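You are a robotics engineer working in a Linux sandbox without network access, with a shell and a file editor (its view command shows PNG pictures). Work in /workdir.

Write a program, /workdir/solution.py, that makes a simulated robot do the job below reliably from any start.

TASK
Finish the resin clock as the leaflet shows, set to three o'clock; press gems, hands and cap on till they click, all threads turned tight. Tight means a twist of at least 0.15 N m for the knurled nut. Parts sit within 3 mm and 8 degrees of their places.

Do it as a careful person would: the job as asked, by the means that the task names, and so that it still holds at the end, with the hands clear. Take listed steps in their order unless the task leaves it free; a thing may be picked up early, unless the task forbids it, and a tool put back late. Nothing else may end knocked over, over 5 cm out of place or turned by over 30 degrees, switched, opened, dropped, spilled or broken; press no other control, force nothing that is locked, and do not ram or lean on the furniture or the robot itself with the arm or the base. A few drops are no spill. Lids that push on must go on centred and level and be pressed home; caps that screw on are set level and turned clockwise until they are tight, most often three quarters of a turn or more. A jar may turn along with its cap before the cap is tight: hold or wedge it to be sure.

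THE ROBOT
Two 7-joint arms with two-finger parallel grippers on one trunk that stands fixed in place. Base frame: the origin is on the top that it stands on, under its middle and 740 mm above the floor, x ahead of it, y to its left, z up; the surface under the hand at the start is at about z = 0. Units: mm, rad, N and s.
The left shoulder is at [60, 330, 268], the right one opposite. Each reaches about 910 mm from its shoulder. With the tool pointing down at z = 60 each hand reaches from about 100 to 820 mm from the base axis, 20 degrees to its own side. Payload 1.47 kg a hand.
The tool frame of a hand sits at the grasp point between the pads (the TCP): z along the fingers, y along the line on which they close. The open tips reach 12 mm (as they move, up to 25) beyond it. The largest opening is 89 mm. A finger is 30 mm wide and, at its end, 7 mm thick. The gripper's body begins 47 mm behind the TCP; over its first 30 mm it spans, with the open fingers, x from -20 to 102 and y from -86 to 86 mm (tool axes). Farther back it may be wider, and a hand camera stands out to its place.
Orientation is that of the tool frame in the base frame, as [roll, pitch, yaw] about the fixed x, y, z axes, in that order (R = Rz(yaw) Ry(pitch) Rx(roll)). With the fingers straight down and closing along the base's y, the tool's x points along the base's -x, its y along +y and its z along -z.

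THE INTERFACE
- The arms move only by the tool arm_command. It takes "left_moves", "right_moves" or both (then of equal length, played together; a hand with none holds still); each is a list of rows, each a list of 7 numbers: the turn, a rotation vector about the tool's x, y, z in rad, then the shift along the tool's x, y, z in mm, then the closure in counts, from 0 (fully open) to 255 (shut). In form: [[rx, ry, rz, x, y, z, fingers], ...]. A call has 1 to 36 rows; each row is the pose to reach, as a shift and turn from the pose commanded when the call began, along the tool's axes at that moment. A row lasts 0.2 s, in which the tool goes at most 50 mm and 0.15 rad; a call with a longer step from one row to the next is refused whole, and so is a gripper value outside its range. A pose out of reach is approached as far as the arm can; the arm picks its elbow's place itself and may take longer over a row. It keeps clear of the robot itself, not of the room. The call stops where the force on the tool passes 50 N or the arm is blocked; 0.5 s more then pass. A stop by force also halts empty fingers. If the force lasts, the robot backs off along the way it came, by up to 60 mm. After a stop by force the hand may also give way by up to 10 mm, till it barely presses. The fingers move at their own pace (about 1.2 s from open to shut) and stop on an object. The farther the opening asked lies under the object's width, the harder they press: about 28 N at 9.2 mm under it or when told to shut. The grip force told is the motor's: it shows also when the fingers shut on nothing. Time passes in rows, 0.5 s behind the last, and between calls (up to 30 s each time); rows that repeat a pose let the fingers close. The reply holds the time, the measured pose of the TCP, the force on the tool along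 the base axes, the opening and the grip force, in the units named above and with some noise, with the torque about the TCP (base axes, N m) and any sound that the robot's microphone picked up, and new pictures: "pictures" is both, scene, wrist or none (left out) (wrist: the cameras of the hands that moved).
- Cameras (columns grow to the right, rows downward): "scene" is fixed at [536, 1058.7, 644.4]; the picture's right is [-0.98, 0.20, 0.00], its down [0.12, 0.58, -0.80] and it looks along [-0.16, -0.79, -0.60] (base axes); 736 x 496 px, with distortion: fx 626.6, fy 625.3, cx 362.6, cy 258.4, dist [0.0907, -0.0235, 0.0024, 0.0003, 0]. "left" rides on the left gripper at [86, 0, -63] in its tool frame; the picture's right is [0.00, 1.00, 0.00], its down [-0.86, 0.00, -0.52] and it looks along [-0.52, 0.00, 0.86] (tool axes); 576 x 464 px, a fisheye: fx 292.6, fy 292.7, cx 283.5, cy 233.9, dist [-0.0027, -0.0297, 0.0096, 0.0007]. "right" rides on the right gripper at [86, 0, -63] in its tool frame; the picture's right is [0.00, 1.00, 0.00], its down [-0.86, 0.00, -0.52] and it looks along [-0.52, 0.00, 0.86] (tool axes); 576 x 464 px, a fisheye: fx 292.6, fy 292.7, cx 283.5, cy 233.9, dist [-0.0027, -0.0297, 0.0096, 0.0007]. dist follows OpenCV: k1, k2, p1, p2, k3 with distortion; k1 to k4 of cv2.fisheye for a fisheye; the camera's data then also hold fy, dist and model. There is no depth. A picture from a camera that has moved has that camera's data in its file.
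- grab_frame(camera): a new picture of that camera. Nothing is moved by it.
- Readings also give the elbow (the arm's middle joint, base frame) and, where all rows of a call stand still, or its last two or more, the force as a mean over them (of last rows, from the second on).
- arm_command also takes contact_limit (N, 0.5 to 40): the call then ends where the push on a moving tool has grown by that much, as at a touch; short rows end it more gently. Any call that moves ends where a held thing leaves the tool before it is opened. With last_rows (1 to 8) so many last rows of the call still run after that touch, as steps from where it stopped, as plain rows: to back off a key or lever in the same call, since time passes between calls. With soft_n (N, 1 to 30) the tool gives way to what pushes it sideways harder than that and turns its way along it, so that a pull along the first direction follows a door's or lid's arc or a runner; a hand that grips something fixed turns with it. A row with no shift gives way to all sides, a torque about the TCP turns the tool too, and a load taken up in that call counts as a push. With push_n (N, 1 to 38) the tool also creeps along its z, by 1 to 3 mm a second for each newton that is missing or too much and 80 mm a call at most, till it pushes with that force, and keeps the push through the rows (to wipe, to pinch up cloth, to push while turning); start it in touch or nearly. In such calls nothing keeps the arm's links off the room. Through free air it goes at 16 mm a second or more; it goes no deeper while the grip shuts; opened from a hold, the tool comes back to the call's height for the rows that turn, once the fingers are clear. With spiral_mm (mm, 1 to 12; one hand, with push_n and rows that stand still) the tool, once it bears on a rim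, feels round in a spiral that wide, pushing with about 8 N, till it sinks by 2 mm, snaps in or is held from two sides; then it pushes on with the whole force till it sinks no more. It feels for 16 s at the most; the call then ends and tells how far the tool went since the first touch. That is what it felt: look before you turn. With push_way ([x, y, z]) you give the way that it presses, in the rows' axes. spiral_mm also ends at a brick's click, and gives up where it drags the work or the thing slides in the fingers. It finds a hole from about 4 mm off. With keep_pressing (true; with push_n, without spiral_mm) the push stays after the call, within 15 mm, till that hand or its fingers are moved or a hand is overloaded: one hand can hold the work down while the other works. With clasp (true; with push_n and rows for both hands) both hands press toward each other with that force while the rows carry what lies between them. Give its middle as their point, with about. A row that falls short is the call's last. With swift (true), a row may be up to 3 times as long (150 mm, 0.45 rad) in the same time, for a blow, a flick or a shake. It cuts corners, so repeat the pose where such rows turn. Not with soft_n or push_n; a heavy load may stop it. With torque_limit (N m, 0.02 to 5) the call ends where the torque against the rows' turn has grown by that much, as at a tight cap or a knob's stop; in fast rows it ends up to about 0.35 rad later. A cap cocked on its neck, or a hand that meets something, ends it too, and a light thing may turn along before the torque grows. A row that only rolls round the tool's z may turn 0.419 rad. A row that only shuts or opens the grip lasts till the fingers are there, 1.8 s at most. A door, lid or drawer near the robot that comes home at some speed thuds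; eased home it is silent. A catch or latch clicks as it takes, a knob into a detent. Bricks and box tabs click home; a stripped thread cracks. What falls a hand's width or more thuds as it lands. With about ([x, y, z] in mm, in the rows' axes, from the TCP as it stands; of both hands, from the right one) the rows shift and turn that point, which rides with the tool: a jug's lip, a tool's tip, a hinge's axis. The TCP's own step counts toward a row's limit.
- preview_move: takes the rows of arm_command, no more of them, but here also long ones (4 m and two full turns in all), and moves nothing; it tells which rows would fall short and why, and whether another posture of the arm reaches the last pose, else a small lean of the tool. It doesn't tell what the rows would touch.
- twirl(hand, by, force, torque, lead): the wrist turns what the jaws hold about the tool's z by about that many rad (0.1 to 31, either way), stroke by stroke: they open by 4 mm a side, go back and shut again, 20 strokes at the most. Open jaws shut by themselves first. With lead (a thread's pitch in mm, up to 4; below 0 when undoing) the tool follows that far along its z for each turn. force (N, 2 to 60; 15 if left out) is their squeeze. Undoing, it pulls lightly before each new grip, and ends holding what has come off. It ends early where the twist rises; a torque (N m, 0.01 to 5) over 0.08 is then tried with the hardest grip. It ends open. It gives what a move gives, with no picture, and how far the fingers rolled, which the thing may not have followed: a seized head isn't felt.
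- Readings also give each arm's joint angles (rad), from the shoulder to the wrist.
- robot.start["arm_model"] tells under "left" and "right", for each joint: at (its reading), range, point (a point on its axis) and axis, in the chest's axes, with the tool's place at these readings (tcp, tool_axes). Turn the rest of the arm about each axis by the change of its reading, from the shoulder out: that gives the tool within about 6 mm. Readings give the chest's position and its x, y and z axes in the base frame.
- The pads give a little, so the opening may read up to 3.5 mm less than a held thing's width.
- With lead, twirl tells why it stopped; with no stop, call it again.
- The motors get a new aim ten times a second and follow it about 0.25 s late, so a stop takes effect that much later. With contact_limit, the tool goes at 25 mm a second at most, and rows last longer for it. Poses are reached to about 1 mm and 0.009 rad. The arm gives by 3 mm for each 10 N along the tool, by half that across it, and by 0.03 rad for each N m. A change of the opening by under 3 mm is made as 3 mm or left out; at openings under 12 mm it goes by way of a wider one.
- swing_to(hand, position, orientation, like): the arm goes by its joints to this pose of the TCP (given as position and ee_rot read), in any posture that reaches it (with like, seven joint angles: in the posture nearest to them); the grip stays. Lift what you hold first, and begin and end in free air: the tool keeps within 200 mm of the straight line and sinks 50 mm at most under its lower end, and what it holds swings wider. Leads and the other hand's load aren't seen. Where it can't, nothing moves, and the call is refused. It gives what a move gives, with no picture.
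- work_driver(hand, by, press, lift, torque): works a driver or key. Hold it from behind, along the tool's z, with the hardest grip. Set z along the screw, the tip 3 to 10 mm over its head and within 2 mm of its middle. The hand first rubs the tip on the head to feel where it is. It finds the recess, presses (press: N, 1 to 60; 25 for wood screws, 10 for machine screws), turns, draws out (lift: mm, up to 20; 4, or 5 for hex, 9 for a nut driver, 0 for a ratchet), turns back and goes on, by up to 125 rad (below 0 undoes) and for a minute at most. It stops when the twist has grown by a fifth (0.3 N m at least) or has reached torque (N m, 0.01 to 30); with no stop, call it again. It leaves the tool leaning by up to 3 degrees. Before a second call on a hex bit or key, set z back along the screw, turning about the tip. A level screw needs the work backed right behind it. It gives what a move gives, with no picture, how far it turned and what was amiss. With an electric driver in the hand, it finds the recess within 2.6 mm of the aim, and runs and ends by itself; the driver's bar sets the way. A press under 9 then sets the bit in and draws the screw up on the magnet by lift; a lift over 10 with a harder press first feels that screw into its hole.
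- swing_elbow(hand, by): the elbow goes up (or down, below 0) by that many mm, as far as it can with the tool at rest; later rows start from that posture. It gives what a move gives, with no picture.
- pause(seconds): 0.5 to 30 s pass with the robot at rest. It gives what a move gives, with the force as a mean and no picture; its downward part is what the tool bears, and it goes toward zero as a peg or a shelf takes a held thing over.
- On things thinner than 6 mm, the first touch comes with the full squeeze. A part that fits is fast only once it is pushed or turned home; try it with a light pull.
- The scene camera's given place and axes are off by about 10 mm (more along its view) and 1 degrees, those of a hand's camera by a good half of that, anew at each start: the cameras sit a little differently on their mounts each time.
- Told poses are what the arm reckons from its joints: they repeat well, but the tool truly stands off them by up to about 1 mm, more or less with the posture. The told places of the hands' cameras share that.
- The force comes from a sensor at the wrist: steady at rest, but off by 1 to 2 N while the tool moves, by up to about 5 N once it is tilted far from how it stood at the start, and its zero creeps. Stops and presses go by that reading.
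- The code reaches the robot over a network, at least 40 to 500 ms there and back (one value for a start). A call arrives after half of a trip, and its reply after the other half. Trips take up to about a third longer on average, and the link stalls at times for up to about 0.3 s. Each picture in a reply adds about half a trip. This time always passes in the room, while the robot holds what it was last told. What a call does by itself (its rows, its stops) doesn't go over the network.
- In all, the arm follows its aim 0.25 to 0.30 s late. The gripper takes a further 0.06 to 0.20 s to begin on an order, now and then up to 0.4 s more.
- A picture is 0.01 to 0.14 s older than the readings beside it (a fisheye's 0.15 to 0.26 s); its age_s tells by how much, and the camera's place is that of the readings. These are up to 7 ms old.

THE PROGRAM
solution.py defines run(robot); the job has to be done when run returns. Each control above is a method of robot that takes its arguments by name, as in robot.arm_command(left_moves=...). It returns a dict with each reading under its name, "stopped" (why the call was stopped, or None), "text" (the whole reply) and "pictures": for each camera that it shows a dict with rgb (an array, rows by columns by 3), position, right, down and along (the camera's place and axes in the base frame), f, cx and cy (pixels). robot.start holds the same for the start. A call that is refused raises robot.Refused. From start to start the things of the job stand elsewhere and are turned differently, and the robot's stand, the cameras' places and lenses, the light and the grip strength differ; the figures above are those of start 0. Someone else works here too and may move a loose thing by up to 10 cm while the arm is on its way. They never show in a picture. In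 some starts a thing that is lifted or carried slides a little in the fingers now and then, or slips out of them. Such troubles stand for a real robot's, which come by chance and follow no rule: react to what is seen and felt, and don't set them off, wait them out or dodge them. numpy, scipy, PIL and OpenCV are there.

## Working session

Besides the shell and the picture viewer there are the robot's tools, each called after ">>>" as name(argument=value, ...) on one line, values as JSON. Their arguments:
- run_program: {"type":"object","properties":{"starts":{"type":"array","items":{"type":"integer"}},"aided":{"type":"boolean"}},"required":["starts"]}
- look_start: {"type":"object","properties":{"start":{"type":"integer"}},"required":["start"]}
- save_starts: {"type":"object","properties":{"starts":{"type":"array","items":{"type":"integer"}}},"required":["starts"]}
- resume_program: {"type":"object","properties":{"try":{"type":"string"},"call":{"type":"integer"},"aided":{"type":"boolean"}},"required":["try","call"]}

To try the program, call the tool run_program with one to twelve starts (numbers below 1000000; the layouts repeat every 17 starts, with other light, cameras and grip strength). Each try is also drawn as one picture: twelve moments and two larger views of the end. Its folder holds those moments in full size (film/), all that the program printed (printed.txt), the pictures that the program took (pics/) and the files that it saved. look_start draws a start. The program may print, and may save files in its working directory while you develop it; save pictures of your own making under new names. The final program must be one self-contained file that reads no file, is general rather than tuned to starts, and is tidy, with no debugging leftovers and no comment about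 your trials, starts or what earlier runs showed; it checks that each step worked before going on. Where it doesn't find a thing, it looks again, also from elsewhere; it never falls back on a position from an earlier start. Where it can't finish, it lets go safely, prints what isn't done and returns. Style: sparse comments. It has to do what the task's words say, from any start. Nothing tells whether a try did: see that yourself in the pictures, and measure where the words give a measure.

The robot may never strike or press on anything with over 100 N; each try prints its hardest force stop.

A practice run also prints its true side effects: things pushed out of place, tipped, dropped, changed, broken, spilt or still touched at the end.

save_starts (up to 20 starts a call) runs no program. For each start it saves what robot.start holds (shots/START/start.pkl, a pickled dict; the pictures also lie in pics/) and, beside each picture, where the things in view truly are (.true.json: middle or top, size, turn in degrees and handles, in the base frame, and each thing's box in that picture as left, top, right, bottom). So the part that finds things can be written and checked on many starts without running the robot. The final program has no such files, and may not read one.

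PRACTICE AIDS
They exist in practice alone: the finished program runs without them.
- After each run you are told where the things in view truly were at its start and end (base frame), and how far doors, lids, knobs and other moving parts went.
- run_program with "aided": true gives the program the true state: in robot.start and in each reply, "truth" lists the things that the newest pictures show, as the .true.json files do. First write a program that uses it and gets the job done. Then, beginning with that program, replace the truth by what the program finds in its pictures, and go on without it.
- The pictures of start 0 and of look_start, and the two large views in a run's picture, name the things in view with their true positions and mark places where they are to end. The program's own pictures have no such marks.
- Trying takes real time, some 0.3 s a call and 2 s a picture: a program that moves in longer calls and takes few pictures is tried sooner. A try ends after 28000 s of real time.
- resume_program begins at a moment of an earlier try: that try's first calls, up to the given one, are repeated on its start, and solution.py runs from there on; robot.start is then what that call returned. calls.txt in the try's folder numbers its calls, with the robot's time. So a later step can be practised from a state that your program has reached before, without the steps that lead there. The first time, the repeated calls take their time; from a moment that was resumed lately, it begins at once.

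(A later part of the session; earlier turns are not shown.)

```bash
cd /workdir && cat src/c_parts.py src/d_room.py
```

```text
PALETTE = {
    'wood': [(170, 146, 128), (147, 119, 98), (127, 96, 67), (118, 85, 54), (95, 69, 49), (99, 67, 39), (70, 48, 32)],
    'holder': [(218, 192, 150), (184, 155, 110)],
    'clock': [(151, 163, 152), (116, 130, 116), (66, 76, 62), (122, 186, 191), (42, 143, 165), (28, 89, 128), (54, 109, 139)],
    'white': [(211, 210, 212), (165, 162, 160)],
    'black': [(14, 8, 5), (36, 24, 16), (34, 31, 29), (53, 48, 45), (82, 79, 79), (115, 112, 113)],
    'red': [(98, 25, 16), (143, 52, 48), (165, 35, 36), (200, 105, 105)],
    'orange': [(167, 91, 40), (171, 86, 24), (187, 93, 15), (105, 46, 10), (215, 130, 65)],
    'purple': [(107, 54, 135), (92, 57, 106), (50, 24, 52), (165, 130, 190)],
    'green': [(38, 61, 18), (51, 130, 53), (69, 116, 61), (120, 170, 120)],
    'pink': [(185, 111, 134), (207, 139, 162), (235, 195, 210), (75, 34, 38)],
    'brass': [(178, 138, 42), (124, 86, 15), (93, 61, 11), (52, 27, 2), (227, 214, 136), (255, 250, 180)]}
GROUNDS = ('wood', 'holder', 'clock')


def hue(rgb):
    r, g, b = np.moveaxis(np.log(np.asarray(rgb, np.float32) + 10), -1, 0)
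    return np.stack([r - g, b - g, (r + g + b) / 9], -1)


def hues(view, points):
    return hue(view.sample(points, cv2.GaussianBlur(view.rgb, (0, 0), 0.6)) * view.balance)


def colours(view, points):
    """For each colour of the palette, how likely it is that the view shows it at the points."""
    seen = hues(view, points).reshape(-1, 3)
    misses = np.array([cdist(seen, hue(shades)).min(1) for shades in PALETTE.values()], np.float32)
    weights = np.exp((misses.min(0) - misses) / 0.03)
    return dict(zip(PALETTE, (weights / weights.sum(0)).reshape(-1, *points.shape[:2])))


def lathe(*profile, sides=12):
    return np.array([radius * heading(angle) + z * UP for radius, z in profile for angle in around(sides)])


def slab(height, *outline):
    return np.array([(x, side * y, z) for x, y in outline for side in (1, -1) for z in (0, height)], float)


class Kind:
    """A sort of part: convex pieces around an upright axis, and the tilts at which it can come to rest."""

    def __init__(self, name, colour, pieces, width, middle, depth, tilts=(0,), yaws=(0,), blade=()):
        self.name, self.colour, self.width, self.middle, self.depth = name, colour, width, middle, depth
        self.hulls, self.tilts, self.yaws = [ConvexHull(piece) for piece in pieces], np.radians(tilts), yaws
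        self.glossy, self.bladed = name == 'black gem', len(blade) > 0
        self.vertices = np.vstack(pieces)
        self.height, self.length = self.vertices[:, 2].max(), self.vertices[:, 0].max()
        self.spheres = np.array([(0, 0, middle, width / 2 + 1), *((x, 0, 0, 6) for x in blade)], float)

    def facings(self, tilt):
        """The yaws to try at a tilt."""
        return self.yaws if len(self.yaws) > 1 or np.sin(tilt) < 0.01 else around(8)


def gem(colour, r, tilts):
    pieces = [lathe((r, 8), (r, 17), (r * 0.55, 21)), lathe((2.7, 0), (3.5, 1), (3.5, 8), sides=8)]
    return Kind(f'{colour} gem', colour, pieces, 2 * r, 12.5, 2.0, tilts)


def hand(name, *outline):
    return Kind(name, 'black', [lathe((8, 0), (8, 9)), slab(1.5, *outline)], 16, 4.5, 2.0, (0, 180), around(36),
                np.arange(14, outline[-1][0], 10))


GEMS = {'black': gem('black', 11, (0, 45, 90, 141, 180)),
        **{colour: gem(colour, 9, (0, 53, 90, 135, 180)) for colour in ('red', 'orange', 'purple', 'green')}}
PETAL = slab(8, (0, 0), (16, 6.6), (21.5, 2), (22.5, 0))
ROSETTE = Kind('rosette', 'pink', [PETAL @ turn(UP * angle) for angle in around(8)], 43, 4, 2.5, yaws=around(32)[:4])
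NUT = Kind('nut', 'brass', [lathe((12, 0), (12, 9), sides=16)], 24, 4.5, 1.2, (0, 90))
HOUR_HAND = hand('hour hand', (6, 3.4), (40, 7.3), (56, 0))
MINUTE_HAND = hand('minute hand', (6, 3.4), (57.5, 5), (80, 0))
CAP = Kind('cap', 'brass', [lathe((7, 0), (7, 9.5), (5, 12), (1, 13))], 14, 6, 3.5, (0, 90, 165))
KINDS = [*GEMS.values(), ROSETTE, NUT, HOUR_HAND, MINUTE_HAND, CAP]
SPINDLE_AND_SUN = Kind('dial', 'brass', [lathe((5, 0), (4, 19), (2, 44)), lathe((15, 0), (15, 1)) + [47, -35, 0]], 10, 0, 0)


class Part:
    """A part at rest on a floor, placed by the middle of its body."""

    def __init__(self, kind, x, y, yaw, tilt, floor):
        self.kind, self.yaw, self.tilt, self.floor = kind, yaw, tilt, floor
        self.R = attitude(yaw, tilt)
        lift = kind.middle * self.R[2, 2] - (kind.vertices @ self.R[2]).min()
        self.middle = np.array([x, y, floor + lift])
        self.foot = self.middle - kind.middle * self.R[:, 2]
        self.score = self.match = self.margin = 0.0

    def shifted(self, dx, dy, dyaw):
        return Part(self.kind, self.middle[0] + dx, self.middle[1] + dy, self.yaw + dyaw, self.tilt, self.floor)

    def spheres(self):
        return np.c_[self.foot + self.kind.spheres[:, :3] @ self.R.T, self.kind.spheres[:, 3]]

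    def covers(self, place):
        spheres = self.spheres()
        return np.any(apart(spheres, place) < spheres[:, 3] + 3)

    def nears(self, other):
        mine, theirs = self.spheres(), other.spheres()
        return np.any(cdist(mine[:, :2], theirs[:, :2]) < mine[:, 3:] + theirs[:, 3] + 15)

    def plausible(self):
        return self.match > 0.42 and self.score > 6


class Patch:
    """What one view says for and against a kind of part on a level square."""

    def __init__(self, view, place, kind):
        half = 16 + 1.1 * kind.length
        self.eye, self.z, self.step = view.p, place[2], 0.2 + half / 200
        points = plane(place, half, self.step, self.z)
        self.corner = points[0, 0, :2]
        share, seen, self.shown = colours(view, points), hues(view, points), view.shows(points)
        paper = cv2.morphologyEx(share['white'], cv2.MORPH_OPEN, np.ones((round(13 / self.step),) * 2))
        ground, glint = sum(share[name] for name in GROUNDS) + 0.5 * paper, share['white'] - paper
        change = seen - np.median(seen[ground >= np.median(ground)], 0)
        own = share[kind.colour]
        if kind.glossy:
            own = own * ramp(seen[..., 0] - seen[..., 1], 0.45, 0.25)
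            evidence = 2 * own + glint * 1.5 - 1
        else:
            unlike = np.maximum(ramp(norm(change), 0, 0.4), glint)
            evidence = own - ground + 4 * (unlike - cv2.GaussianBlur(unlike, (0, 0), 1.5 / self.step))
        dark = ramp(-change[..., 2], 0.03, 0.2)
        mirror = 0.5 * dark * (1 - own) - 0.5 * (own + glint) - 0.3 * (1 - dark)
        self.own, self.glint, self.evidence, self.mirror = (np.float32(a * self.shown) for a in (own, glint, evidence, mirror))

    def outline(self, part):
        """2 where the part shows its own colour, 1 where the facets of a black gem mirror the table."""
        mask = np.zeros(self.own.shape, np.uint8)
        sight = unit(self.eye - part.middle)
        for hull in part.kind.hulls[::1 if sight @ part.R[:, 2] < 0 else -1]:
            rays = part.foot + hull.points @ part.R.T - self.eye
            cast = (self.eye + rays * ((self.z - self.eye[2]) / rays[:, 2:]))[:, :2]
            cells = ((cast - self.corner)[:, ::-1] * 16 / self.step).round().astype(np.int32)
            cv2.fillConvexPoly(mask, cv2.convexHull(cells), 1 if part.kind.glossy else 2, shift=4)
            if part.kind.glossy:
                normals = hull.equations[:, :3] @ part.R.T
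                facing = normals @ sight
                cv2.fillPoly(mask, cells[hull.simplices[(facing > 0) & (2 * facing * normals[:, 2] > sight[2])]], 2, shift=4)
        return mask

    def score(self, part):
        mask = self.outline(part)
        return float(self.evidence[mask == 2].sum() + self.mirror[mask == 1].sum()) * self.step ** 2

    def match(self, part):
        """How fully the colour fills the part's outline and leaves its surroundings free."""
        mask = self.outline(part)
        rim = (cv2.dilate(mask, np.ones((3, 3)), iterations=round(4 / self.step)) > 0) & (mask == 0)
        filled = (self.own + self.glint)[mask == 2].sum() / max(self.shown[mask == 2].sum(), 0.75 * np.sum(mask == 2), 1)
        return filled - cv2.mean(self.own, np.uint8(rim))[0]


def polish(part, patches, steps):
    def scored(trial):
        trial.score = np.mean([patch.score(trial) for patch in patches])
        return trial

    moves = [(1, 0, 0), (0, 1, 0)] + [(0, 0, 1 / part.kind.length)] * (len(part.kind.facings(part.tilt)) > 1)
    part = scored(part)
    for step in steps:
        for _ in range(6):
            best = max((scored(part.shifted(*np.multiply(move, s))) for move in moves for s in (step, -step)),
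                       key=lambda trial: trial.score)
            if best.score <= part.score:
                break
            part = best
    return part


def identify(views, place, kinds, floors, upright=False):
    """The part of one of the kinds (all of a colour) that best explains what the views show near a place."""
    fits = []
    for kind in kinds:
        patches = [Patch(view, place, kind) for view in views]
        for tilt, floor in itertools.product(kind.tilts[:1 if upright else None], floors):
            trials = [polish(Part(kind, *(place - x * np.cos(tilt) * heading(yaw))[:2], yaw, tilt, floor), patches,
                             () if kind.bladed else (3,)) for yaw in kind.facings(tilt) for x in kind.spheres[:, 0]]
            trials.sort(key=lambda trial: -trial.score)
            part = max((polish(trial, patches, (3, 1.5, 0.7, 0.3)) for trial in trials[:3]), key=lambda trial: trial.score)
            part.match = np.mean([patch.match(part) for patch in patches])
            part.score = part.score * (np.clip(part.match, 0.1, 0.6) / 0.6 if upright else 1) + 6 * (tilt == 0)
            fits.append(part)
    best, *others = sorted(fits, key=lambda part: -part.score)
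    best.margin = (best.score - others[0].score) * len(views) if others else np.inf
    return best


def alike(colour):
    return [kind for kind in KINDS if kind.colour == colour]


def box(q, low, high):
    """Signed distance from a box."""
    d = np.maximum(np.asarray(low) - q, q - np.asarray(high))
    return norm(np.maximum(d, 0)) + np.minimum(d.max(-1), 0)


def post(points, middle, radius, low, high):
    """Signed distance from an upright cylinder."""
    return box(np.stack([apart(points, middle), points[..., 2]], -1), [-radius, low], [radius, high])


def hand_spheres(opening):
    """Spheres (x, y, z, radius) that wrap the gripper, in the tool's axes from between the fingertips."""
    half = opening / 2
    finger = [(x, half + 3.5, z, 3.5) for x in (-12, -4, 4, 12) for z in (-3.5, -10)]
    finger += [(x, half + 7, z, 7) for x in (-9, 0, 9) for z in (-18, -31)]
    finger += [(0, half + 18, -50, 13), (0, 48 + 0.6 * half, -68, 11)]
    body = [(0, 27, z, 30) for z in (-98, -130, -162)]
    middle = [(92, 0, -108, 24), (58, 0, -133, 12), (-42, 0, -118, 22), (-42, 0, -135, 22)]
    middle += [(0, 0, z, 46) for z in (-200, -245, -290)]
    return np.array([(x, s * y, z, r) for x, y, z, r in finger + body for s in (1, -1)] + middle, float)


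def hovering(poses):
    return [(tip - HOVER * R[:, 2], R) for tip, R in poses]


class Room:
    """What the hands have to keep clear of."""

    def __init__(self, arms, dial):
        self.arms, self.dial, self.holder, self.leaflet = arms, dial, None, None
        self.parts, self.mounted = [], []

    def fixtures(self, points):
        """Distance from everything but the table, the loose parts and the arms' links."""
        q = self.dial.local(points)
        sheet = self.leaflet.local(points) if self.leaflet else q - [20, 150, 0]
        width = 215 if self.leaflet else 250
        distances = [
            box(q, [-127, -127, -50], [127, 127, 20]), post(points, self.dial.centre, DIAL_R, -50, DIAL_Z),
            post(points, self.dial.centre, 4, 0, SPINDLE_TOP),
            np.maximum(box(sheet, [-width, -50, -50], [width, 220, 275]), 0.5 * sheet[..., 2] - 0.866 * sheet[..., 1]),
            400 - q[..., 1], box(q, [-900, 305, -50], [900, 500, 130]), box(q, [455, 215, -50], [900, 500, 60]),
            box(q, [-900, 160, 680], [900, 500, 900]), post(points, [0, 0], 50, -50, 70), box(points, [-100, -27, 70], [72, 27, 108]),
            post(points, [-5, -3], 20, 0, 900)]
        for shoulder in SHOULDER.values():
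            distances += [post(points, shoulder, 64, -50, 12), post(points, shoulder, 48, 0, 320)]
        if self.holder:
            distances.append(box(self.holder.local(points), [-96, -71, -50], [96, 71, HOLDER_Z]))
        return np.min(distances, 0)

    def on_table(self, points, margin=0):
        return box(self.dial.local(points)[..., :2], [-660, -430], [660, 400]) < -margin

    def floor(self, points):
        """The height of what a part at these places would rest on."""
        on_holder = box(self.holder.local(points)[..., :2], [-95, -70], [95, 70]) < 0 if self.holder else False
        return np.select([apart(points, self.dial.centre) < DIAL_R,
                          box(self.dial.local(points)[..., :2], [-125, -125], [125, 125]) < 0, on_holder],
                         [DIAL_Z, PLATE_Z, HOLDER_Z], 0.0)

    def find_furniture(self, views):
        """Measures the gem holder and the lower edge of the leaflet."""
        def board(right, up):
            outside = np.maximum(np.abs(right) - 95, np.abs(up) - 70)
            return np.where(outside < 0, 1.0, -1.0 * (outside < 20))

        def edge(right, up):
            return np.where((np.abs(right) < 210) & (up > 0), 1.0, -0.7) * (np.abs(up) < 14) * (np.abs(right) < 240)

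        def paper(view, points):
            share = colours(view, points)
            return share['white'] + 0.5 * share['holder']

        yaws = self.dial.yaw + np.radians(np.arange(-30, 31))
        self.holder = match(views, plane(self.dial.point(-260, -20, 0), 240, 2.0, HOLDER_Z),
                            lambda view, points: colours(view, points)['holder'], board, 150, yaws) or self.holder
        self.leaflet = match(views, plane(self.dial.point(0, 180, 0), 330, 2.0, 0), paper, edge, 244, yaws[10:-10]) or self.leaflet

    def floors(self, place):
        """The heights at which the foot of a part near a place could be; a gem may stand in a hole of the holder."""
        levels = set(self.floor(place + 6 * np.array([heading(angle) for angle in around(4)])))
        return levels | {HOLDER_Z - 9} if HOLDER_Z in levels else levels

    def spot(self, views, middle, half):
        """The loose parts that the views show within a square, taken as upright."""
        points = plane(middle, half, 2.5, 0)
        points[..., 2] = self.floor(points) + 9
        free = (self.fixtures(points) > 2) & self.on_table(points)
        views = self.without_clock(views)
        shown = np.array([view.shows(points) for view in views])
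        weights = shown * free * [(300 * (view.p[2] - points[..., 2]) / norm(points - view.p) ** 2) ** 2 for view in views]
        shares = [colours(view, points) for view in views]
        peaks, fits, parts = [], [], []
        for colour in sorted({kind.colour for kind in KINDS}):
            votes = weights * [cv2.blur(share[colour] * mask, (5, 5)) for share, mask in zip(shares, shown)]
            support = votes.sum(0) / (weights.sum(0) + 0.1)
            for i, j in np.argwhere((support > 0.3) & (support == ndimage.maximum_filter(support, 7))):
                best = [views[k] for k in np.argsort(-votes[:, i, j])[:3] if weights[k, i, j] > 0]
                peaks.append((support[i, j], colour, points[i, j], best))
        for _, colour, place, best in sorted(peaks, key=lambda peak: -peak[0]):
            if not any(part.covers(place) and part.match > 0.68 for part, _, _ in fits):
                fits.append((identify(best, place, alike(colour), self.floors(place), upright=True), place, best))
        for part, place, best in sorted(fits, key=lambda fit: -fit[0].score * fit[0].match):
            if any(other.covers(place) for other in parts):
                continue
            if any(other.nears(part) and other.kind.colour == part.kind.colour for other in parts):
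                rest = [view.without(parts, 1.0) for view in best]
                part = identify(rest, place, alike(part.kind.colour), self.floors(place), upright=True)
            if part.plausible() and self.on_table(part.middle) and not any(other.covers(part.middle) for other in parts):
                parts.append(part)
        return parts

    def without_clock(self, views):
        known = self.mounted + [Part(SPINDLE_AND_SUN, *self.dial.centre[:2], self.dial.yaw, 0.0, DIAL_Z)]
        return [view.without(known) for view in views]

    def without_neighbours(self, views, part):
        others = [other for other in self.parts if other is not part and other.nears(part)]
        return [view.without(others, 0.5) for view in self.without_clock(views)]

    def distance(self, arm, points, skip=None, arm_margin=10):
        spheres = np.vstack([part.spheres() for part in self.parts + self.mounted if part is not skip]
                            + [other.spheres() + [0, 0, 0, arm_margin] for other in self.arms if other is not arm])
        gaps = (cdist(points.reshape(-1, 3), spheres[:, :3]) - spheres[:, 3]).min(1)
        return np.minimum(self.fixtures(points), gaps.reshape(points.shape[:-1]))

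    def clearance(self, arm, poses, opening, skip=None, arm_margin=10):
        """Per pose, the room left around the fingers and around the rest of the hand and wrist."""
        spheres = hand_spheres(opening)
        points = np.array([np.vstack([tip + spheres[:, :3] @ R.T, arm.wrist(tip, R)]) for tip, R in poses])
        radii, fingers = np.r_[spheres[:, 3], 70], np.r_[spheres[:, 2] > -40, False]
        room = self.distance(arm, points, skip, arm_margin) - radii
        return room[:, fingers].min(1), np.minimum(room, points[..., 2] - radii)[:, ~fingers].min(1)

    def access(self, arm, poses, opening, skip=None):
        """Per pose, the room left around the hand there and on the way in along the fingers."""
        hover = hovering(poses)
        lifted = [(at_height(tip, max(tip[2], CARRY)), R) for tip, R in hover]
        return np.minimum.reduce([self.clearance(arm, poses, opening, skip)[1],
                                  *self.clearance(arm, hover, opening, skip), *self.clearance(arm, lifted, opening, skip)])

    def path(self, arm, tip, R, skip=None):
        """Poses that lift the hand, take it round the furniture and lower it to a pose; None if there's no room."""
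        def ends(tip, R):
            rise = max(CARRY - tip[2], 0)
            slanted = [tip - rise * R[:, 2] / max(-R[2, 2], 0.7)] if rise and R[2, 2] > -0.995 else []
            return [tip + rise * UP] + slanted

        def swung(via, angle, R):
            return via, turn(UP * (bearing(via - arm.shoulder) - angle)) @ R

        def trial(leave, vias, enter):
            poses = arm.route([(leave, arm.R), *vias, (enter, R), (tip, R)])
            tips = np.array([p for p, _ in poses])
            room = np.minimum(*self.clearance(arm, poses, max(arm.opening, 20), skip, arm_margin=-20))
            ease = np.minimum.reduce([room, apart(tips, arm.shoulder) - 200, [660 - arm.span(*pose) for pose in poses]])
            blocked = room.min() < min(3, room[0] - 1, room[-1] - 1)
            cost = np.inf if blocked else np.sum(np.maximum(30 - ease, 0) ** 2) / 30 + len(poses)
            return cost, -1 if blocked else ease[tips[:, 2] > CARRY - 1].min(initial=99), poses

        leave, enter = min(itertools.product(ends(arm.tip, arm.R), ends(tip, R)), key=lambda e: trial(e[0], [], e[1])[0])
        trials = [trial(leave, [], enter)]
        if trials[0][1] < 30:
            height = max(leave[2], enter[2])
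            start, end = wrap(bearing(leave - arm.shoulder)), wrap(bearing(enter - arm.shoulder))
            arc = [at_height(arm.shoulder + 320 * heading(a), height) for a in (start, (start + end) / 2, end)]
            raised = [at_height(p, max(height, 240)) for p in (leave, enter)]
            trials.append(trial(leave, [(raised[0], arm.R), (raised[1], R)], enter))
            inward = [self.dial.point(np.clip(self.dial.local(p)[0], -400, 400), 0, height) for p in (leave, enter)]
            for via in arc + inward + [np.array([250, 0, height]), at_height(self.dial.centre, height)]:
                trials.append(trial(leave, [swung(via, start, arm.R), swung(via, end, R)], enter))
            trials.append(trial(leave, [swung(arc[0], start, arm.R), swung(arc[1], start, arm.R),
                                        swung(arc[1], end, R), swung(arc[2], end, R)], enter))
        cost, _, poses = min(trials, key=lambda t: t[0])
        return poses if cost < np.inf else None

    def ranked(self, arm, poses, scores, skip=None, entries=None):
        """Indices of the best poses that the arm can get to, each by way of its entry pose; best first."""
        scores = np.array([score - arm.strain(*pose) if score > -60 else -np.inf for pose, score in zip(poses, scores)])
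        tips, turns = (np.array(column) for column in zip(*poses))
        for _ in range(14):
            i = int(np.argmax(scores))
            if scores[i] < -60:
                return
            tip, R = poses[i]
            path = self.path(arm, *(entries or poses)[i], skip)
            if path and arm.reaches(path + [poses[i]]):
                yield i
            scores -= (12 * ramp(norm(R[:, 2] - turns[..., 2]) + norm(tip - tips) / 500, 0.25, 0)
                       * (1 + ramp(turns[..., 0] @ R[:, 0], 0.5, 1)))
            scores[i] = -np.inf

    def vantages(self, arm, point, distance, unlike, slant):
        """Poses that point the fingers at a place from a distance, and how good each is to look from."""
        grid = list(itertools.product(around(16), (0.0, 0.3, -0.3, 0.55)))
        poses = [(point - distance * tool(yaw, lean)[:, 2], tool(yaw, lean)) for yaw, lean in grid]
        room = np.minimum(*self.clearance(arm, poses, arm.opening))
        sights = np.array([tip + R @ CAMERA - point for tip, R in poses])
        blocked = self.fixtures(point + sights * np.linspace(0.25, 1, 12)[:, None, None]).min(0)
        scores = np.where(room > 4, np.minimum(room, 30), -np.inf) + np.minimum(blocked - 20, 0)
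        scores -= [25 * abs(lean - slant) + 2 * abs(wrap(yaw - split(arm.R)[0])) for yaw, lean in grid]
        for view in unlike:
            scores -= 35 * ramp(norm(unit(sights) - unit(view.p - point)), min(0.75, 130 / distance), 0.1)
        return poses, scores
```

```bash
cd /workdir && cat src/e_look.py src/f_hand.py
```

```text
class Scout:
    """Moves the hands through free air and keeps track of where things are."""

    def __init__(self, rig):
        self.rig, self.room, self.arms = rig, None, []
        self.parked, self.dials = set(), {}

    def go(self, arm, tip, R, skip=None):
        """Travels to a pose and tells whether the hand got there."""
        for _ in range(2):
            path = self.room.path(arm, tip, R, skip)
            if path and arm.follow(path):
                return True
            if not path or self.rig.reply['stopped']:
                break
            self.rig.call('swing_elbow', hand=arm.side, by=200)
        return norm(arm.tip - tip) < 4 and np.linalg.norm(arm.R - R) < 0.1

    def go_best(self, arm, poses, scores):
        """Travels to the best pose that can be reached and returns its index, or None."""
        best = itertools.islice(self.room.ranked(arm, poses, scores), 3)
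        return next((i for i in best if self.go(arm, *poses[i])), None)

    def park(self, arm, place):
        """Rests an arm away from the dial and from a place."""
        if arm in self.parked and apart(arm.tip, place) > 220:
            return
        self.straighten(arm)
        poses, scores = [], []
        for angle, twist in itertools.product(np.radians(np.arange(-130, 131, 10)), (-1.5, 0, 1.5)):
            tip = at_height(arm.shoulder + 280 * heading(angle), 290)
            poses.append((tip, tool(angle + np.pi + twist)))
            away = min(apart(tip, self.room.dial.centre), 1.5 * apart(tip, place), 1.5 * apart(tip, [0, 0]))
            scores.append(away / 20 - 2 * abs(angle))
        self.go_best(arm, poses, np.where(np.minimum(*self.room.clearance(arm, poses, OPEN)) > 35, scores, -np.inf))
        self.rig.call('swing_elbow', hand=arm.side, by=200)
        self.parked.add(arm)

    def straighten(self, arm):
        """Brings an arm that has wound itself up back to a plain posture, high over the dial."""
        if arm.wound():
            out = bearing(self.room.dial.centre - arm.shoulder)
            twist = np.clip(arm.twist(arm.tip, split(arm.R)[0]), -2, 2)
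            self.go(arm, at_height(arm.shoulder + 380 * heading(out), 240), tool(out + np.pi + twist))
            if arm.wound() and arm.move(at_height(arm.tip, max(arm.tip[2], 200)), arm.R):
                arm.unwind()

    def use(self, arm, place):
        for other in self.rig.arms:
            if other is not arm:
                self.park(other, place)
        self.parked.discard(arm)
        self.straighten(arm)

    def look_at(self, arm, point, distance, unlike=(), slant=0.0):
        poses, scores = self.room.vantages(arm, point, distance, unlike, slant)
        return None if self.go_best(arm, poses, scores) is None else arm.look()

    def look_closely(self, arm, point, unlike=()):
        arm.opening = OPEN
        return self.look_at(arm, point, 55, unlike, slant=-0.2) or self.look_at(arm, point, 110, unlike)

    def find_dial(self):
        views = [View(picture) for picture in self.rig.robot.start['pictures'].values()]
        dial = rough_dial(views)
        for arm in self.rig.arms:
            arm.move(at_height(arm.tip, 320), arm.R)
        for arm, swing in itertools.product(self.rig.arms, (0.0, 1.5, -1.5)):
            if dial is None:
                arm.move(np.array([300, 200 * SIDE[arm.side], 320]), tool(np.pi + swing))
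                views.append(arm.look())
                dial = rough_dial(views)
        if dial is None:
            raise Trouble('the dial was not found')
        self.room = Room(self.rig.arms, dial)
        self.rig.arms.sort(key=lambda arm: apart(arm.shoulder, dial.centre))

    def calibrate(self, arm):
        """Finds the mount and the colour cast of the arm's camera and returns the views taken for it."""
        self.use(arm, self.room.dial.centre)
        dial, views = self.room.dial, []
        out = bearing(dial.centre - arm.shoulder)
        middle = arm.shoulder + np.clip(apart(dial.centre, arm.shoulder), 300, 560) * heading(out)
        for stops in (((2.3, 0, 280), (2.3, 70, 140), (0.8, -70, 140), (-0.8, 70, 140), (-2.3, -70, 140)),
                      ((-1.5, 50, 190), (0, 0, 110), (1.5, -50, 190))):
            for twist, aside, height in stops:
                self.go(arm, at_height(middle + aside * dial.axes[0], height), tool(out + np.pi + twist * SIDE[arm.side]))
                views.append(arm.look())
            result = calibrate(views, dial)
            if result:
                arm.mount, dial = result
                self.dials[arm] = self.room.dial = dial
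                views = [View(view.picture, arm.mount) for view in views]
                sky = plane(dial.point(-35, 60, 0), 15, 3.0, DIAL_Z)
                arm.balance = 210 / np.median(np.vstack([view.sample(sky)[view.shows(sky)] for view in views]), 0)
                return [View(view.picture, arm.mount, arm.balance) for view in views]
        return []

    def start(self):
        self.find_dial()
        views = [view for arm in self.rig.arms[::-1] for view in self.calibrate(arm)]
        self.arms = [arm for arm in self.rig.arms if arm in self.dials]
        if not self.arms:
            raise Trouble('the holes of the dial were not found')
        self.survey(views=views)

    def survey(self, thorough=False, views=()):
        """Looks over the whole table and lists the loose parts anew."""
        places = [(-340, -140), (-320, 130), (0, -200), (330, -140), (330, 120)]
        places += [(-540, 0), (540, 0), (-200, -330), (200, -330), (0, 0), (0, 150)] * thorough
        points, views = [self.room.dial.point(right, up, 0) for right, up in places], list(views)
        arms = self.arms if thorough else self.arms[:1]
        for arm in arms[::-1]:
            self.use(arm, self.room.dial.centre)
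            mine = [p for p in points if arm is min(arms, key=lambda a: abs(apart(a.shoulder, p) - 480))]
            for point in sorted(mine, key=lambda p: wrap(bearing(p - arm.shoulder))):
                point = arm.shoulder + np.clip(apart(point, arm.shoulder), 200, 660) * unit(point - arm.shoulder)
                views += self.views_of(arm, point, 230)
        self.room.find_furniture(views)
        self.room.parts = self.room.spot(views, self.room.dial.point(0, -60, 0), 660 if thorough else 560)

    def views_of(self, arm, point, distance):
        views = []
        for _ in range(2):
            views += filter(None, [self.look_at(arm, point, distance, views)])
        return views

    def note(self, views, place, half):
        """Adds what the views show around a place to the list of parts and returns it."""
        seen = self.room.spot(views, place, half) if views else []
        seen = [part for part in seen if apart(part.middle, place) < half]
        self.room.parts = [old for old in self.room.parts if not any(
            new.kind.colour == old.kind.colour and new.covers(old.middle) for new in seen)] + seen
        return seen

    def search(self, arm, place):
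        """Looks from higher up for what has strayed from a place."""
        self.note(self.views_of(arm, at_height(place, 0), 210), place, 220)

    def measure(self, views, part):
        return identify(self.room.without_neighbours(views, part), part.middle, [part.kind], self.room.floors(part.middle))

    def examine(self, arm, part, first):
        """Adds close views to a first one till it is clear how a part lies; None if it isn't there."""
        views, colour, place, found = [first], part.kind.colour, part.middle, None
        self.room.parts.remove(part)
        while len(views) < 5 and not (found and found.margin > 40):
            view = self.look_closely(arm, place, views)
            if view is None:
                break
            views.append(view)
            if len(views) == 2:
                near = [other for other in self.note(views, place, 60) if other.kind.colour == colour]
                if not near:
                    return None
                part = min(near, key=lambda other: apart(other.middle, place))
                self.room.parts.remove(part)
                place = part.middle
            found = self.measure(views, part)
        found = found or self.measure(views, part)
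        if found.plausible():
            self.room.parts.append(found)
            return found
        return None


class Grip:
    """A way to take a part and the change of lean that sets it down as wanted."""

    def __init__(self, part, yaw, lean, across, swing=0.0):
        self.part, self.lean, self.swing = part, lean, swing
        self.R = tool(yaw, lean)
        rested = Part(part.kind, 0, 0, 0, part.tilt - abs(swing), 0)
        before, after = (height - across * np.sin(a) - 15 * abs(np.sin(a)) - 1.2
                         for height, a in ((part.middle[2] - part.floor, lean), (rested.middle[2], lean + swing)))
        self.depth = min(part.kind.depth, before / np.cos(lean))
        self.fall = max(self.depth * np.cos(lean + swing) - after, 0)
        self.tip = part.middle + self.R @ [-across, 0, self.depth]
        self.score = 5 * (self.depth - part.kind.depth) - 0.8 * abs(across) - 4 * self.fall * (2 if part.kind.height > 15 else 1)
        self.opening = part.kind.width + 10


def plain_grips(part):
    """Grips that keep a part as it lies."""
    for angle, lean, across in itertools.product(around(24), (0, 0.2, -0.2, 0.4, -0.4), (0, 4, -4, 8, -8)):
        if part.kind is ROSETTE:
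            if across or abs(wrap(angle, np.pi / 4)) > 0.01:
                continue
            angle += np.pi / 8
        skew = abs(np.sin(angle)) * (part.kind.bladed or np.sin(part.tilt) > 0.01)
        grip = Grip(part, part.yaw + angle, lean, across)
        grip.score -= 40 * abs(lean) + 12 * (lean != 0) + 30 * skew + 12 * (part.kind.bladed and np.cos(angle) > 0)
        if not (part.kind.bladed and skew > 0.75):
            yield grip


def turning_grips(part):
    """Leaning grips with which a part can be set down upright, or at least on its side."""
    change = part.tilt if part.tilt < 1.65 else part.tilt - np.pi / 2
    for yaw, way, across in itertools.product(part.yaw + around(16 if np.sin(part.tilt) < 0.01 else 1), (1, -1), range(-12, 13)):
        for steep in np.arange(0.3, 1.06, 0.125):
            lean = steep if way > 0 else steep - change
            if -0.7 < steep - change <= 0.2:
                grip = Grip(part, yaw + (way < 0) * np.pi, lean, across, -way * change)
                grip.score += 0.7 * abs(across)
                yield grip


class Handler(Scout):
    """Takes parts and sets them down."""

    def choose(self, arm, grips, variety=0):
        """The best of the grips that leaves room for the fingers and can be reached, or None."""
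        grips = [grip for grip in grips if grip.depth > -1 and grip.fall < 9]
        if not grips:
            return None
        part, poses = grips[0].part, [(grip.tip, grip.R) for grip in grips]
        _, narrow, wide = np.minimum.accumulate([self.room.clearance(arm, poses, part.kind.width + play, part)[0]
                                                    for play in (0, 6, 12)])
        arm.opening = part.kind.width + 12
        fingers, rest = np.maximum(wide, narrow - 1.5), self.room.access(arm, poses, arm.opening, part)
        scores = np.minimum(fingers, 4) * 5 + np.minimum(rest, 20) + [grip.score for grip in grips]
        scores = np.where((fingers > -3) & (rest > 3), scores + variety * self.rig.chance.random(len(grips)), -np.inf)
        for i in self.room.ranked(arm, poses, scores, part, hovering(poses)):
            grips[i].opening = part.kind.width + (12 if wide[i] > min(2, narrow[i] - 1.5) else 6)
            return grips[i]
        return None

    def touch(self, arm, tip, R, force=4.0):
        """Creeps toward a pose till something is felt; returns the way left."""
        arm.move(tip, R, step=1.5, contact_limit=force)
        return float(norm(arm.tip - tip))

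    def take(self, arm, grip):
        """Grips a part and lifts it; tells whether the hand holds it."""
        part, R = grip.part, grip.R
        arm.opening = grip.opening
        if not self.go(arm, grip.tip - HOVER * R[:, 2], R, part):
            return False
        patch = Patch(*self.room.without_neighbours([arm.look()], part), part.middle, part.kind)
        seen = polish(part.shifted(0, 0, 0), [patch], (1.5, 0.7, 0.3))
        if patch.match(seen) < 0.2 or apart(seen.middle, part.middle) > 4:
            return False
        shift = (seen.middle - part.middle) * 0.6
        tip = grip.tip + shift
        if arm.move(tip - 16 * R[:, 2], R, step=10, contact_limit=8):
            arm.settle(tip - 16 * R[:, 2], R)
            if self.touch(arm, tip, R, 5) < 3:
                arm.settle(tip, R)
                arm.grip(SHUT)
                middle = arm.R.T @ (part.middle + shift - arm.tip) * [1, 0, 1]
                arm.load = Load(part.kind, middle, arm.R.T @ part.R, arm.gap, grip)
                self.room.parts.remove(part)
                if 6 < arm.gap < part.kind.width + (6 if part.tilt else 2):
                    arm.move(arm.tip + 25 * UP, R, step=8)
                    return arm.holds()
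        self.let_go(arm, grip.opening)
        self.search(arm, part.middle)
        return False

    def let_go(self, arm, opening):
        arm.grip(opening)
        arm.load = None
        arm.move(arm.tip - 30 * arm.R[:, 2], arm.R, step=8)

    def free_places(self, arm, kind):
        """Places on the bare table with room around them, and how handy each is."""
        main = self.arms[0]
        points = plane(self.room.dial.centre, 560, 35.0, 10).reshape(-1, 3)
        room = self.room.distance(arm, points) - kind.length
        merit = np.minimum(room, 130) / 6 - sum(np.abs(apart(points, a.shoulder) - 490) for a in {arm, main}) / 12
        merit = np.where((room > 25) & self.room.on_table(points, 110) & (self.room.floor(points) == 0), merit, -np.inf)
        best = np.argsort(-merit)[:40]
        return points[best], merit[best]

    def set_down(self, arm):
        """Sets the load down in the open, placed well for the next grip."""
        load, main = arm.load, self.arms[0]
        grip, kind = load.grip, load.kind
        parts, poses, scores = [], [], []
        for (place, merit), yaw in itertools.product(zip(*self.free_places(arm, kind)), around(12)):
            R = tool(yaw, grip.lean + grip.swing)
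            axes = R @ load.turn
            tilt = grip.part.tilt - abs(grip.swing)
            parts.append(Part(kind, *place[:2], bearing(axes[:, 2] if np.sin(tilt) > 0.01 else axes[:, 0] * np.cos(tilt)), tilt, 0))
            poses.append((parts[-1].middle + grip.fall * UP - R @ load.middle, R))
            scores.append(merit - self.rig.chance.random())
        room = np.minimum(self.room.clearance(arm, poses, kind.width + 14)[0], self.room.access(arm, poses, kind.width + 14))
        if tilt or kind.bladed:
            nexts = [(part.middle + 25 * UP, tool(part.yaw, 1.05) if tilt else tool(part.yaw + np.pi)) for part in parts]
            room = np.minimum(room, self.room.access(main, nexts, kind.width + 12) - 15)
            scores = np.array(scores) - [main.strain(tip, R) + 4 * abs(main.twist(tip, split(R)[0])) for tip, R in nexts]
        entries = [(tip + 20 * UP, R) for tip, R in poses]
        for i in self.room.ranked(arm, poses, np.where(room > 0, scores + np.minimum(room, 20), -np.inf), None, entries):
            tip, R = poses[i]
            if self.go(arm, *entries[i]) and arm.holds():
                arm.settle(tip + 6 * UP, R)
                arm.move(tip - 4 * UP, R, step=0.7, contact_limit=2.5)
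                self.let_go(arm, kind.width + 14)
                self.room.parts.append(parts[i])
                return
            if not arm.holds():
                return self.recover(arm)
        raise Trouble(f'no place to set the {kind.name} down')

    def recover(self, arm):
        """Looks for a part that has left the fingers."""
        arm.load, arm.opening = None, OPEN
        self.search(arm, arm.tip)
```

```bash
cd /workdir && cat src/g_job.py; cat lg.py ed.py
```

```text
class Step:
    """A part's place on the clock: the height of its foot when seated and when it first meets its seat."""

    def __init__(self, kind, seat, entry, hour=None, straddle=None):
        self.kind, self.seat, self.entry, self.hour, self.straddle = kind, seat, entry, hour, straddle
        self.is_gem, self.snaps = kind in GEMS.values(), straddle is not None
        self.name = f'{kind.name} at {hour}' if hour else kind.name

    def part(self, dial):
        place = dial.holes()[self.hour % 12] if self.is_gem else dial.centre
        return Part(self.kind, *place[:2], dial.toward(self.hour or 12), 0.0, self.seat)


HOURS = {'black': (12, 3, 6, 9), 'red': (1, 2), 'orange': (4, 5), 'purple': (10, 11), 'green': (7, 8)}
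STEPS = [Step(GEMS[colour], DIAL_Z - 8, DIAL_Z, hour, SHUT) for colour, hours in HOURS.items() for hour in hours] + [
    Step(ROSETTE, DIAL_Z, SPINDLE_TOP), Step(NUT, 44.5, SPINDLE_TOP), Step(HOUR_HAND, 51, SPINDLE_TOP, 3, 10),
    Step(MINUTE_HAND, 61, SPINDLE_TOP, 12, 9), Step(CAP, 70, SPINDLE_TOP, None, SHUT)]


class Job(Handler):
    def seatings(self, arm, step, middle, turned, lean):
        """Poses that hold a load in its place on the clock, and how good each is."""
        goal = step.part(self.dials[arm])
        held = bearing((tool(0, lean) @ turned)[:, 0])
        yaws = goal.yaw - held + around(1 if step.kind.bladed else 8 if step.kind is ROSETTE else 24)
        poses = [(goal.middle - tool(yaw, lean) @ middle, tool(yaw, lean)) for yaw in yaws]
        room = self.room.clearance(arm, poses, step.kind.width + 12)[1]
        scores = np.minimum(room, 30) - [5 * abs(arm.twist(tip, yaw)) for (tip, _), yaw in zip(poses, yaws)]
        return poses, np.where(room > 3, scores, -np.inf)

    def fetch(self, step, attempt):
        """One move toward holding an upright part for a step; returns the arm once it does."""
        main = self.arms[0]
        for thorough in (False, True):
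            if not any(part.kind is step.kind for part in self.room.parts):
                self.survey(thorough)
        parts = [part for part in self.room.parts if part.kind is step.kind]
        if not parts:
            raise Trouble(f'the {step.kind.name} was not found')
        part = max(parts, key=lambda part: part.match + 0.2 * self.rig.chance.random())
        for arm in self.arms:
            if arm is not main and apart(arm.shoulder, part.middle) > 760:
                continue
            self.use(arm, part.middle)
            view = self.look_closely(arm, part.middle)
            if view is None:
                continue
            place, part = part.middle, self.examine(arm, part, view)
            if part is None:
                return self.search(arm, place)
            if part.kind is not step.kind:
                return None
            grip = (part.tilt and attempt % 5 < 4 and self.choose(arm, turning_grips(part), attempt)
                    or self.choose(arm, plain_grips(part), attempt))
            if grip:
                break
        else:
            part.match -= 0.3
            return None
        if not self.take(arm, grip):
            return self.recover(arm) if arm.load else None
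        if part.tilt == 0 and (step.is_gem or grip.lean == 0):
            return arm
        return self.set_down(arm)

    def find_hole(self, arm, hour, R):
        """Where a hole is now, since the dial has play on its stand."""
        expected = self.dials[arm].holes()[hour % 12]
        if self.go(arm, at_height(expected + 30 * heading(split(R)[0]), 75), R):
            view = arm.look()
            spots = view.hit(dark_spots(view, expected, 20), DIAL_Z)
            if len(spots) and apart(spots, expected).min() < 8:
                return spots[apart(spots, expected).argmin()]
        return expected

    def insert(self, arm, step, tip, R):
        """Lowers the load into its seat and tells whether it went in."""
        above = tip + (step.entry - step.seat + 4) * UP
        if not (self.go(arm, above + 8 * UP, R) and arm.holds()):
            return False
        arm.settle(above, R, 0.5)
        caught, down = tip[2] + min(5, step.entry - step.seat - 2), (R.T @ -UP).tolist()
        for _ in range(3):
            self.touch(arm, at_height(arm.tip, tip[2] - 3), R)
            rim = arm.tip[2]
            for options in ({}, {'spiral_mm': 4}):
                if arm.tip[2] > caught and not self.rig.clicked:
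                    arm.stay(3, push_n=10, push_way=down, **options)
            if self.rig.clicked or not caught < arm.tip[2] < rim - 1.5:
                break
        if step.snaps and arm.tip[2] < caught and not self.rig.clicked:
            arm.stay(5, push_n=14, push_way=down)
        return self.rig.clicked or arm.tip[2] < caught

    def inspect(self, arm, step):
        """The part as it is seen to sit on the clock, or None if it isn't there."""
        goal, views = step.part(self.dials[arm]), []
        for _ in range(3):
            views += filter(None, [self.look_at(arm, goal.middle, 70, views)])
            patches = [Patch(view, goal.middle, step.kind) for view in views]
            turns = step.kind.yaws if step.kind is ROSETTE else np.radians(np.arange(-40, 41, 8)) if step.kind.bladed else [0]
            if patches:
                part = max((polish(goal.shifted(0, 0, a), patches, (1.5, 0.7, 0.3)) for a in turns), key=lambda p: p.score)
                part.match = np.mean([patch.match(part) for patch in patches])
                if part.match > 0.25 and apart(part.middle, goal.middle) < 6:
                    return part
        return None

    def align(self, arm, step, part, error):
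        """Turns a part that sits on the spindle back by its error."""
        part = Part(step.kind, *self.dials[arm].centre[:2], part.yaw, 0.0, step.seat)
        grip = self.choose(arm, [grip for grip in plain_grips(part) if grip.lean == 0 and apart(grip.tip, part.middle) < 1])
        if grip:
            arm.opening = grip.opening
            if self.go(arm, at_height(grip.tip, SPINDLE_TOP + 15), grip.R):
                arm.settle(grip.tip, grip.R)
                arm.grip(SHUT)
                arm.move(grip.tip, turn(-error * UP) @ arm.R, torque_limit=0.3)
                self.let_go(arm, grip.opening)

    def press(self, arm, step, place):
        """Presses a part home with the fingertips and tells whether it clicked."""
        top, yaw = at_height(place, step.seat + step.kind.height), split(arm.R)[0]
        above = at_height(top, max(top[2] + 12, step.entry + 6))
        poses = [(above, tool(yaw + angle)) for angle in around(8)]
        arm.opening = step.straddle
        scores = np.minimum(self.room.clearance(arm, poses, 10)[1], 20) - 5 * np.abs(wrap(around(8)))
        if self.go_best(arm, poses, scores) is None:
            return False
        R = tool(split(arm.R)[0])
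        arm.settle(above, R, 0.9 if step.straddle == SHUT else 0.6)
        self.touch(arm, top - 3 * UP, R)
        for force in (14, 22, 30, 38):
            if not self.rig.clicked:
                arm.stay(5, push_n=force)
        for _ in range(6):
            if not self.rig.clicked and not self.rig.reply['stopped'] and norm(arm.read('wrist_force')) < 45:
                arm.move(arm.tip - UP, arm.R)
        arm.move(at_height(arm.tip, top[2] + 8), R, step=4)
        self.let_go(arm, 30)
        return self.rig.clicked

    def tighten(self, arm, step, place):
        """Turns the nut down till it is tight, with the fingertips clear of the rosette."""
        arm.opening, turns = NUT.width + 12, 0
        if not self.go(arm, at_height(place, SPINDLE_TOP + 10), tool(split(arm.R)[0])):
            return False
        for _ in range(12):
            arm.opening = NUT.width + 12
            arm.stay()
            arm.settle(at_height(place, max(step.seat + 2.5 - 0.75 * turns, 43.7)), tool(split(arm.R)[0]))
            reply = self.rig.call('twirl', hand=arm.side, by=2 * np.pi, torque=0.25, lead=0.75)
            turns += reply['fingers rolled'] / (2 * np.pi)
            if 'rose to the torque' in reply['text'] and arm.gap > NUT.width:
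                break
        else:
            turns = None
        self.let_go(arm, NUT.width + 12)
        return turns is not None

    def mount(self, arm, step):
        """Puts the load in its place and makes it fast; tells whether that worked."""
        load, goal = arm.load, step.part(self.dials[arm])
        poses, scores = self.seatings(arm, step, load.middle, load.turn, load.grip.lean)
        index = next(self.room.ranked(arm, poses, scores), None)
        self.rig.clicked = False
        for attempt in range(0 if index is None else 2):
            tip, R = poses[index]
            if step.is_gem:
                tip = tip + (self.find_hole(arm, step.hour, R) - goal.middle) * [1, 1, 0]
            if arm.holds() and self.insert(arm, step, tip, R):
                break
            if not arm.holds():
                return self.recover(arm)
            arm.move(at_height(arm.tip, tip[2] + step.entry - step.seat + 12), R, step=5)
        else:
            return self.set_down(arm)
        place = arm.tip + arm.R @ load.middle
        fast = self.rig.clicked if step.snaps else step.kind is ROSETTE
        self.let_go(arm, max(step.kind.width + 12, arm.gap))
        return self.finish(arm, step, place, fast)

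    def finish(self, arm, step, place, fast):
        """Checks a part that has been let go of, turns it and presses it home as needed."""
        goal = step.part(self.dials[arm])
        for attempt in range(5):
            part = self.inspect(arm, step)
            if part is None and not self.rig.clicked:
                return self.search(arm, place)
            error = wrap(part.yaw - goal.yaw, np.pi / 4 if step.kind is ROSETTE else 2 * np.pi) if part else 0
            if abs(error) > np.radians(4.5):
                self.align(arm, step, part, error)
            elif fast:
                return True
            else:
                fast = (self.press if step.snaps else self.tighten)(arm, step, place if attempt == 0 else part.middle)
        raise Trouble(f'the {step.name} is on but not fast or not straight')

    def work(self, todo):
        self.start()
        while todo:
            step = todo[0]
            for attempt in range(14):
                arm = self.fetch(step, attempt)
                if arm and self.mount(arm, step):
                    break
            else:
                raise Trouble(f'the {step.name} would not go on')
            self.room.mounted.append(todo.pop(0).part(self.room.dial))

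    def withdraw(self):
        for arm in self.rig.arms:
            if arm.tip[2] < 200:
                arm.move(at_height(arm.tip, 200), arm.R)


def run(robot):
    job, todo = Job(Rig(robot)), list(STEPS)
    try:
        job.work(todo)
    except (Trouble, robot.Refused) as trouble:
        print(f'Stopped: {trouble}. Not done: {", ".join(step.name for step in todo)}.')
    job.withdraw()
import sys,re,glob
# lg.py RUN START from to [all]
f=glob.glob(f'runs/{int(sys.argv[1]):03d}_start{sys.argv[2]}/log.txt')[0]
a,b=int(sys.argv[3]),int(sys.argv[4]); full=len(sys.argv)>5
n=0
for l in open(f):
    m=re.search(r'#(\d+)',l)
    if m: n=int(m.group(1))
    s=l.strip()
    if not a<=n<=b: continue
    if re.match(r'(> (choose|fetch|park|finish|inspect|insert)|< (park None \[|fetch|mount|finish))',s): continue
    if s.startswith('.') and not (full or 'stopped' in s or 'reach' in s): continue
    if 'pictures' in s and full and sys.argv[5]!='pics': continue
    s=re.sub(r' \[\d+s\]','',s); s=re.sub(r'\s+',' ',s).replace('[ ','[').replace(' ]',']').replace("'",'')
    s=s.replace('; the commanded pose is now the measured one','').replace('stopped in row','stop')
    print(s[:200])
def sub(f,a,b):
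    import glob
    f=glob.glob(f'/workdir/src/{f}_*.py')[0] if len(f)==1 else f
    s=open(f).read(); assert s.count(a)==1,(f,a,s.count(a)); open(f,'w').write(s.replace(a,b))
```

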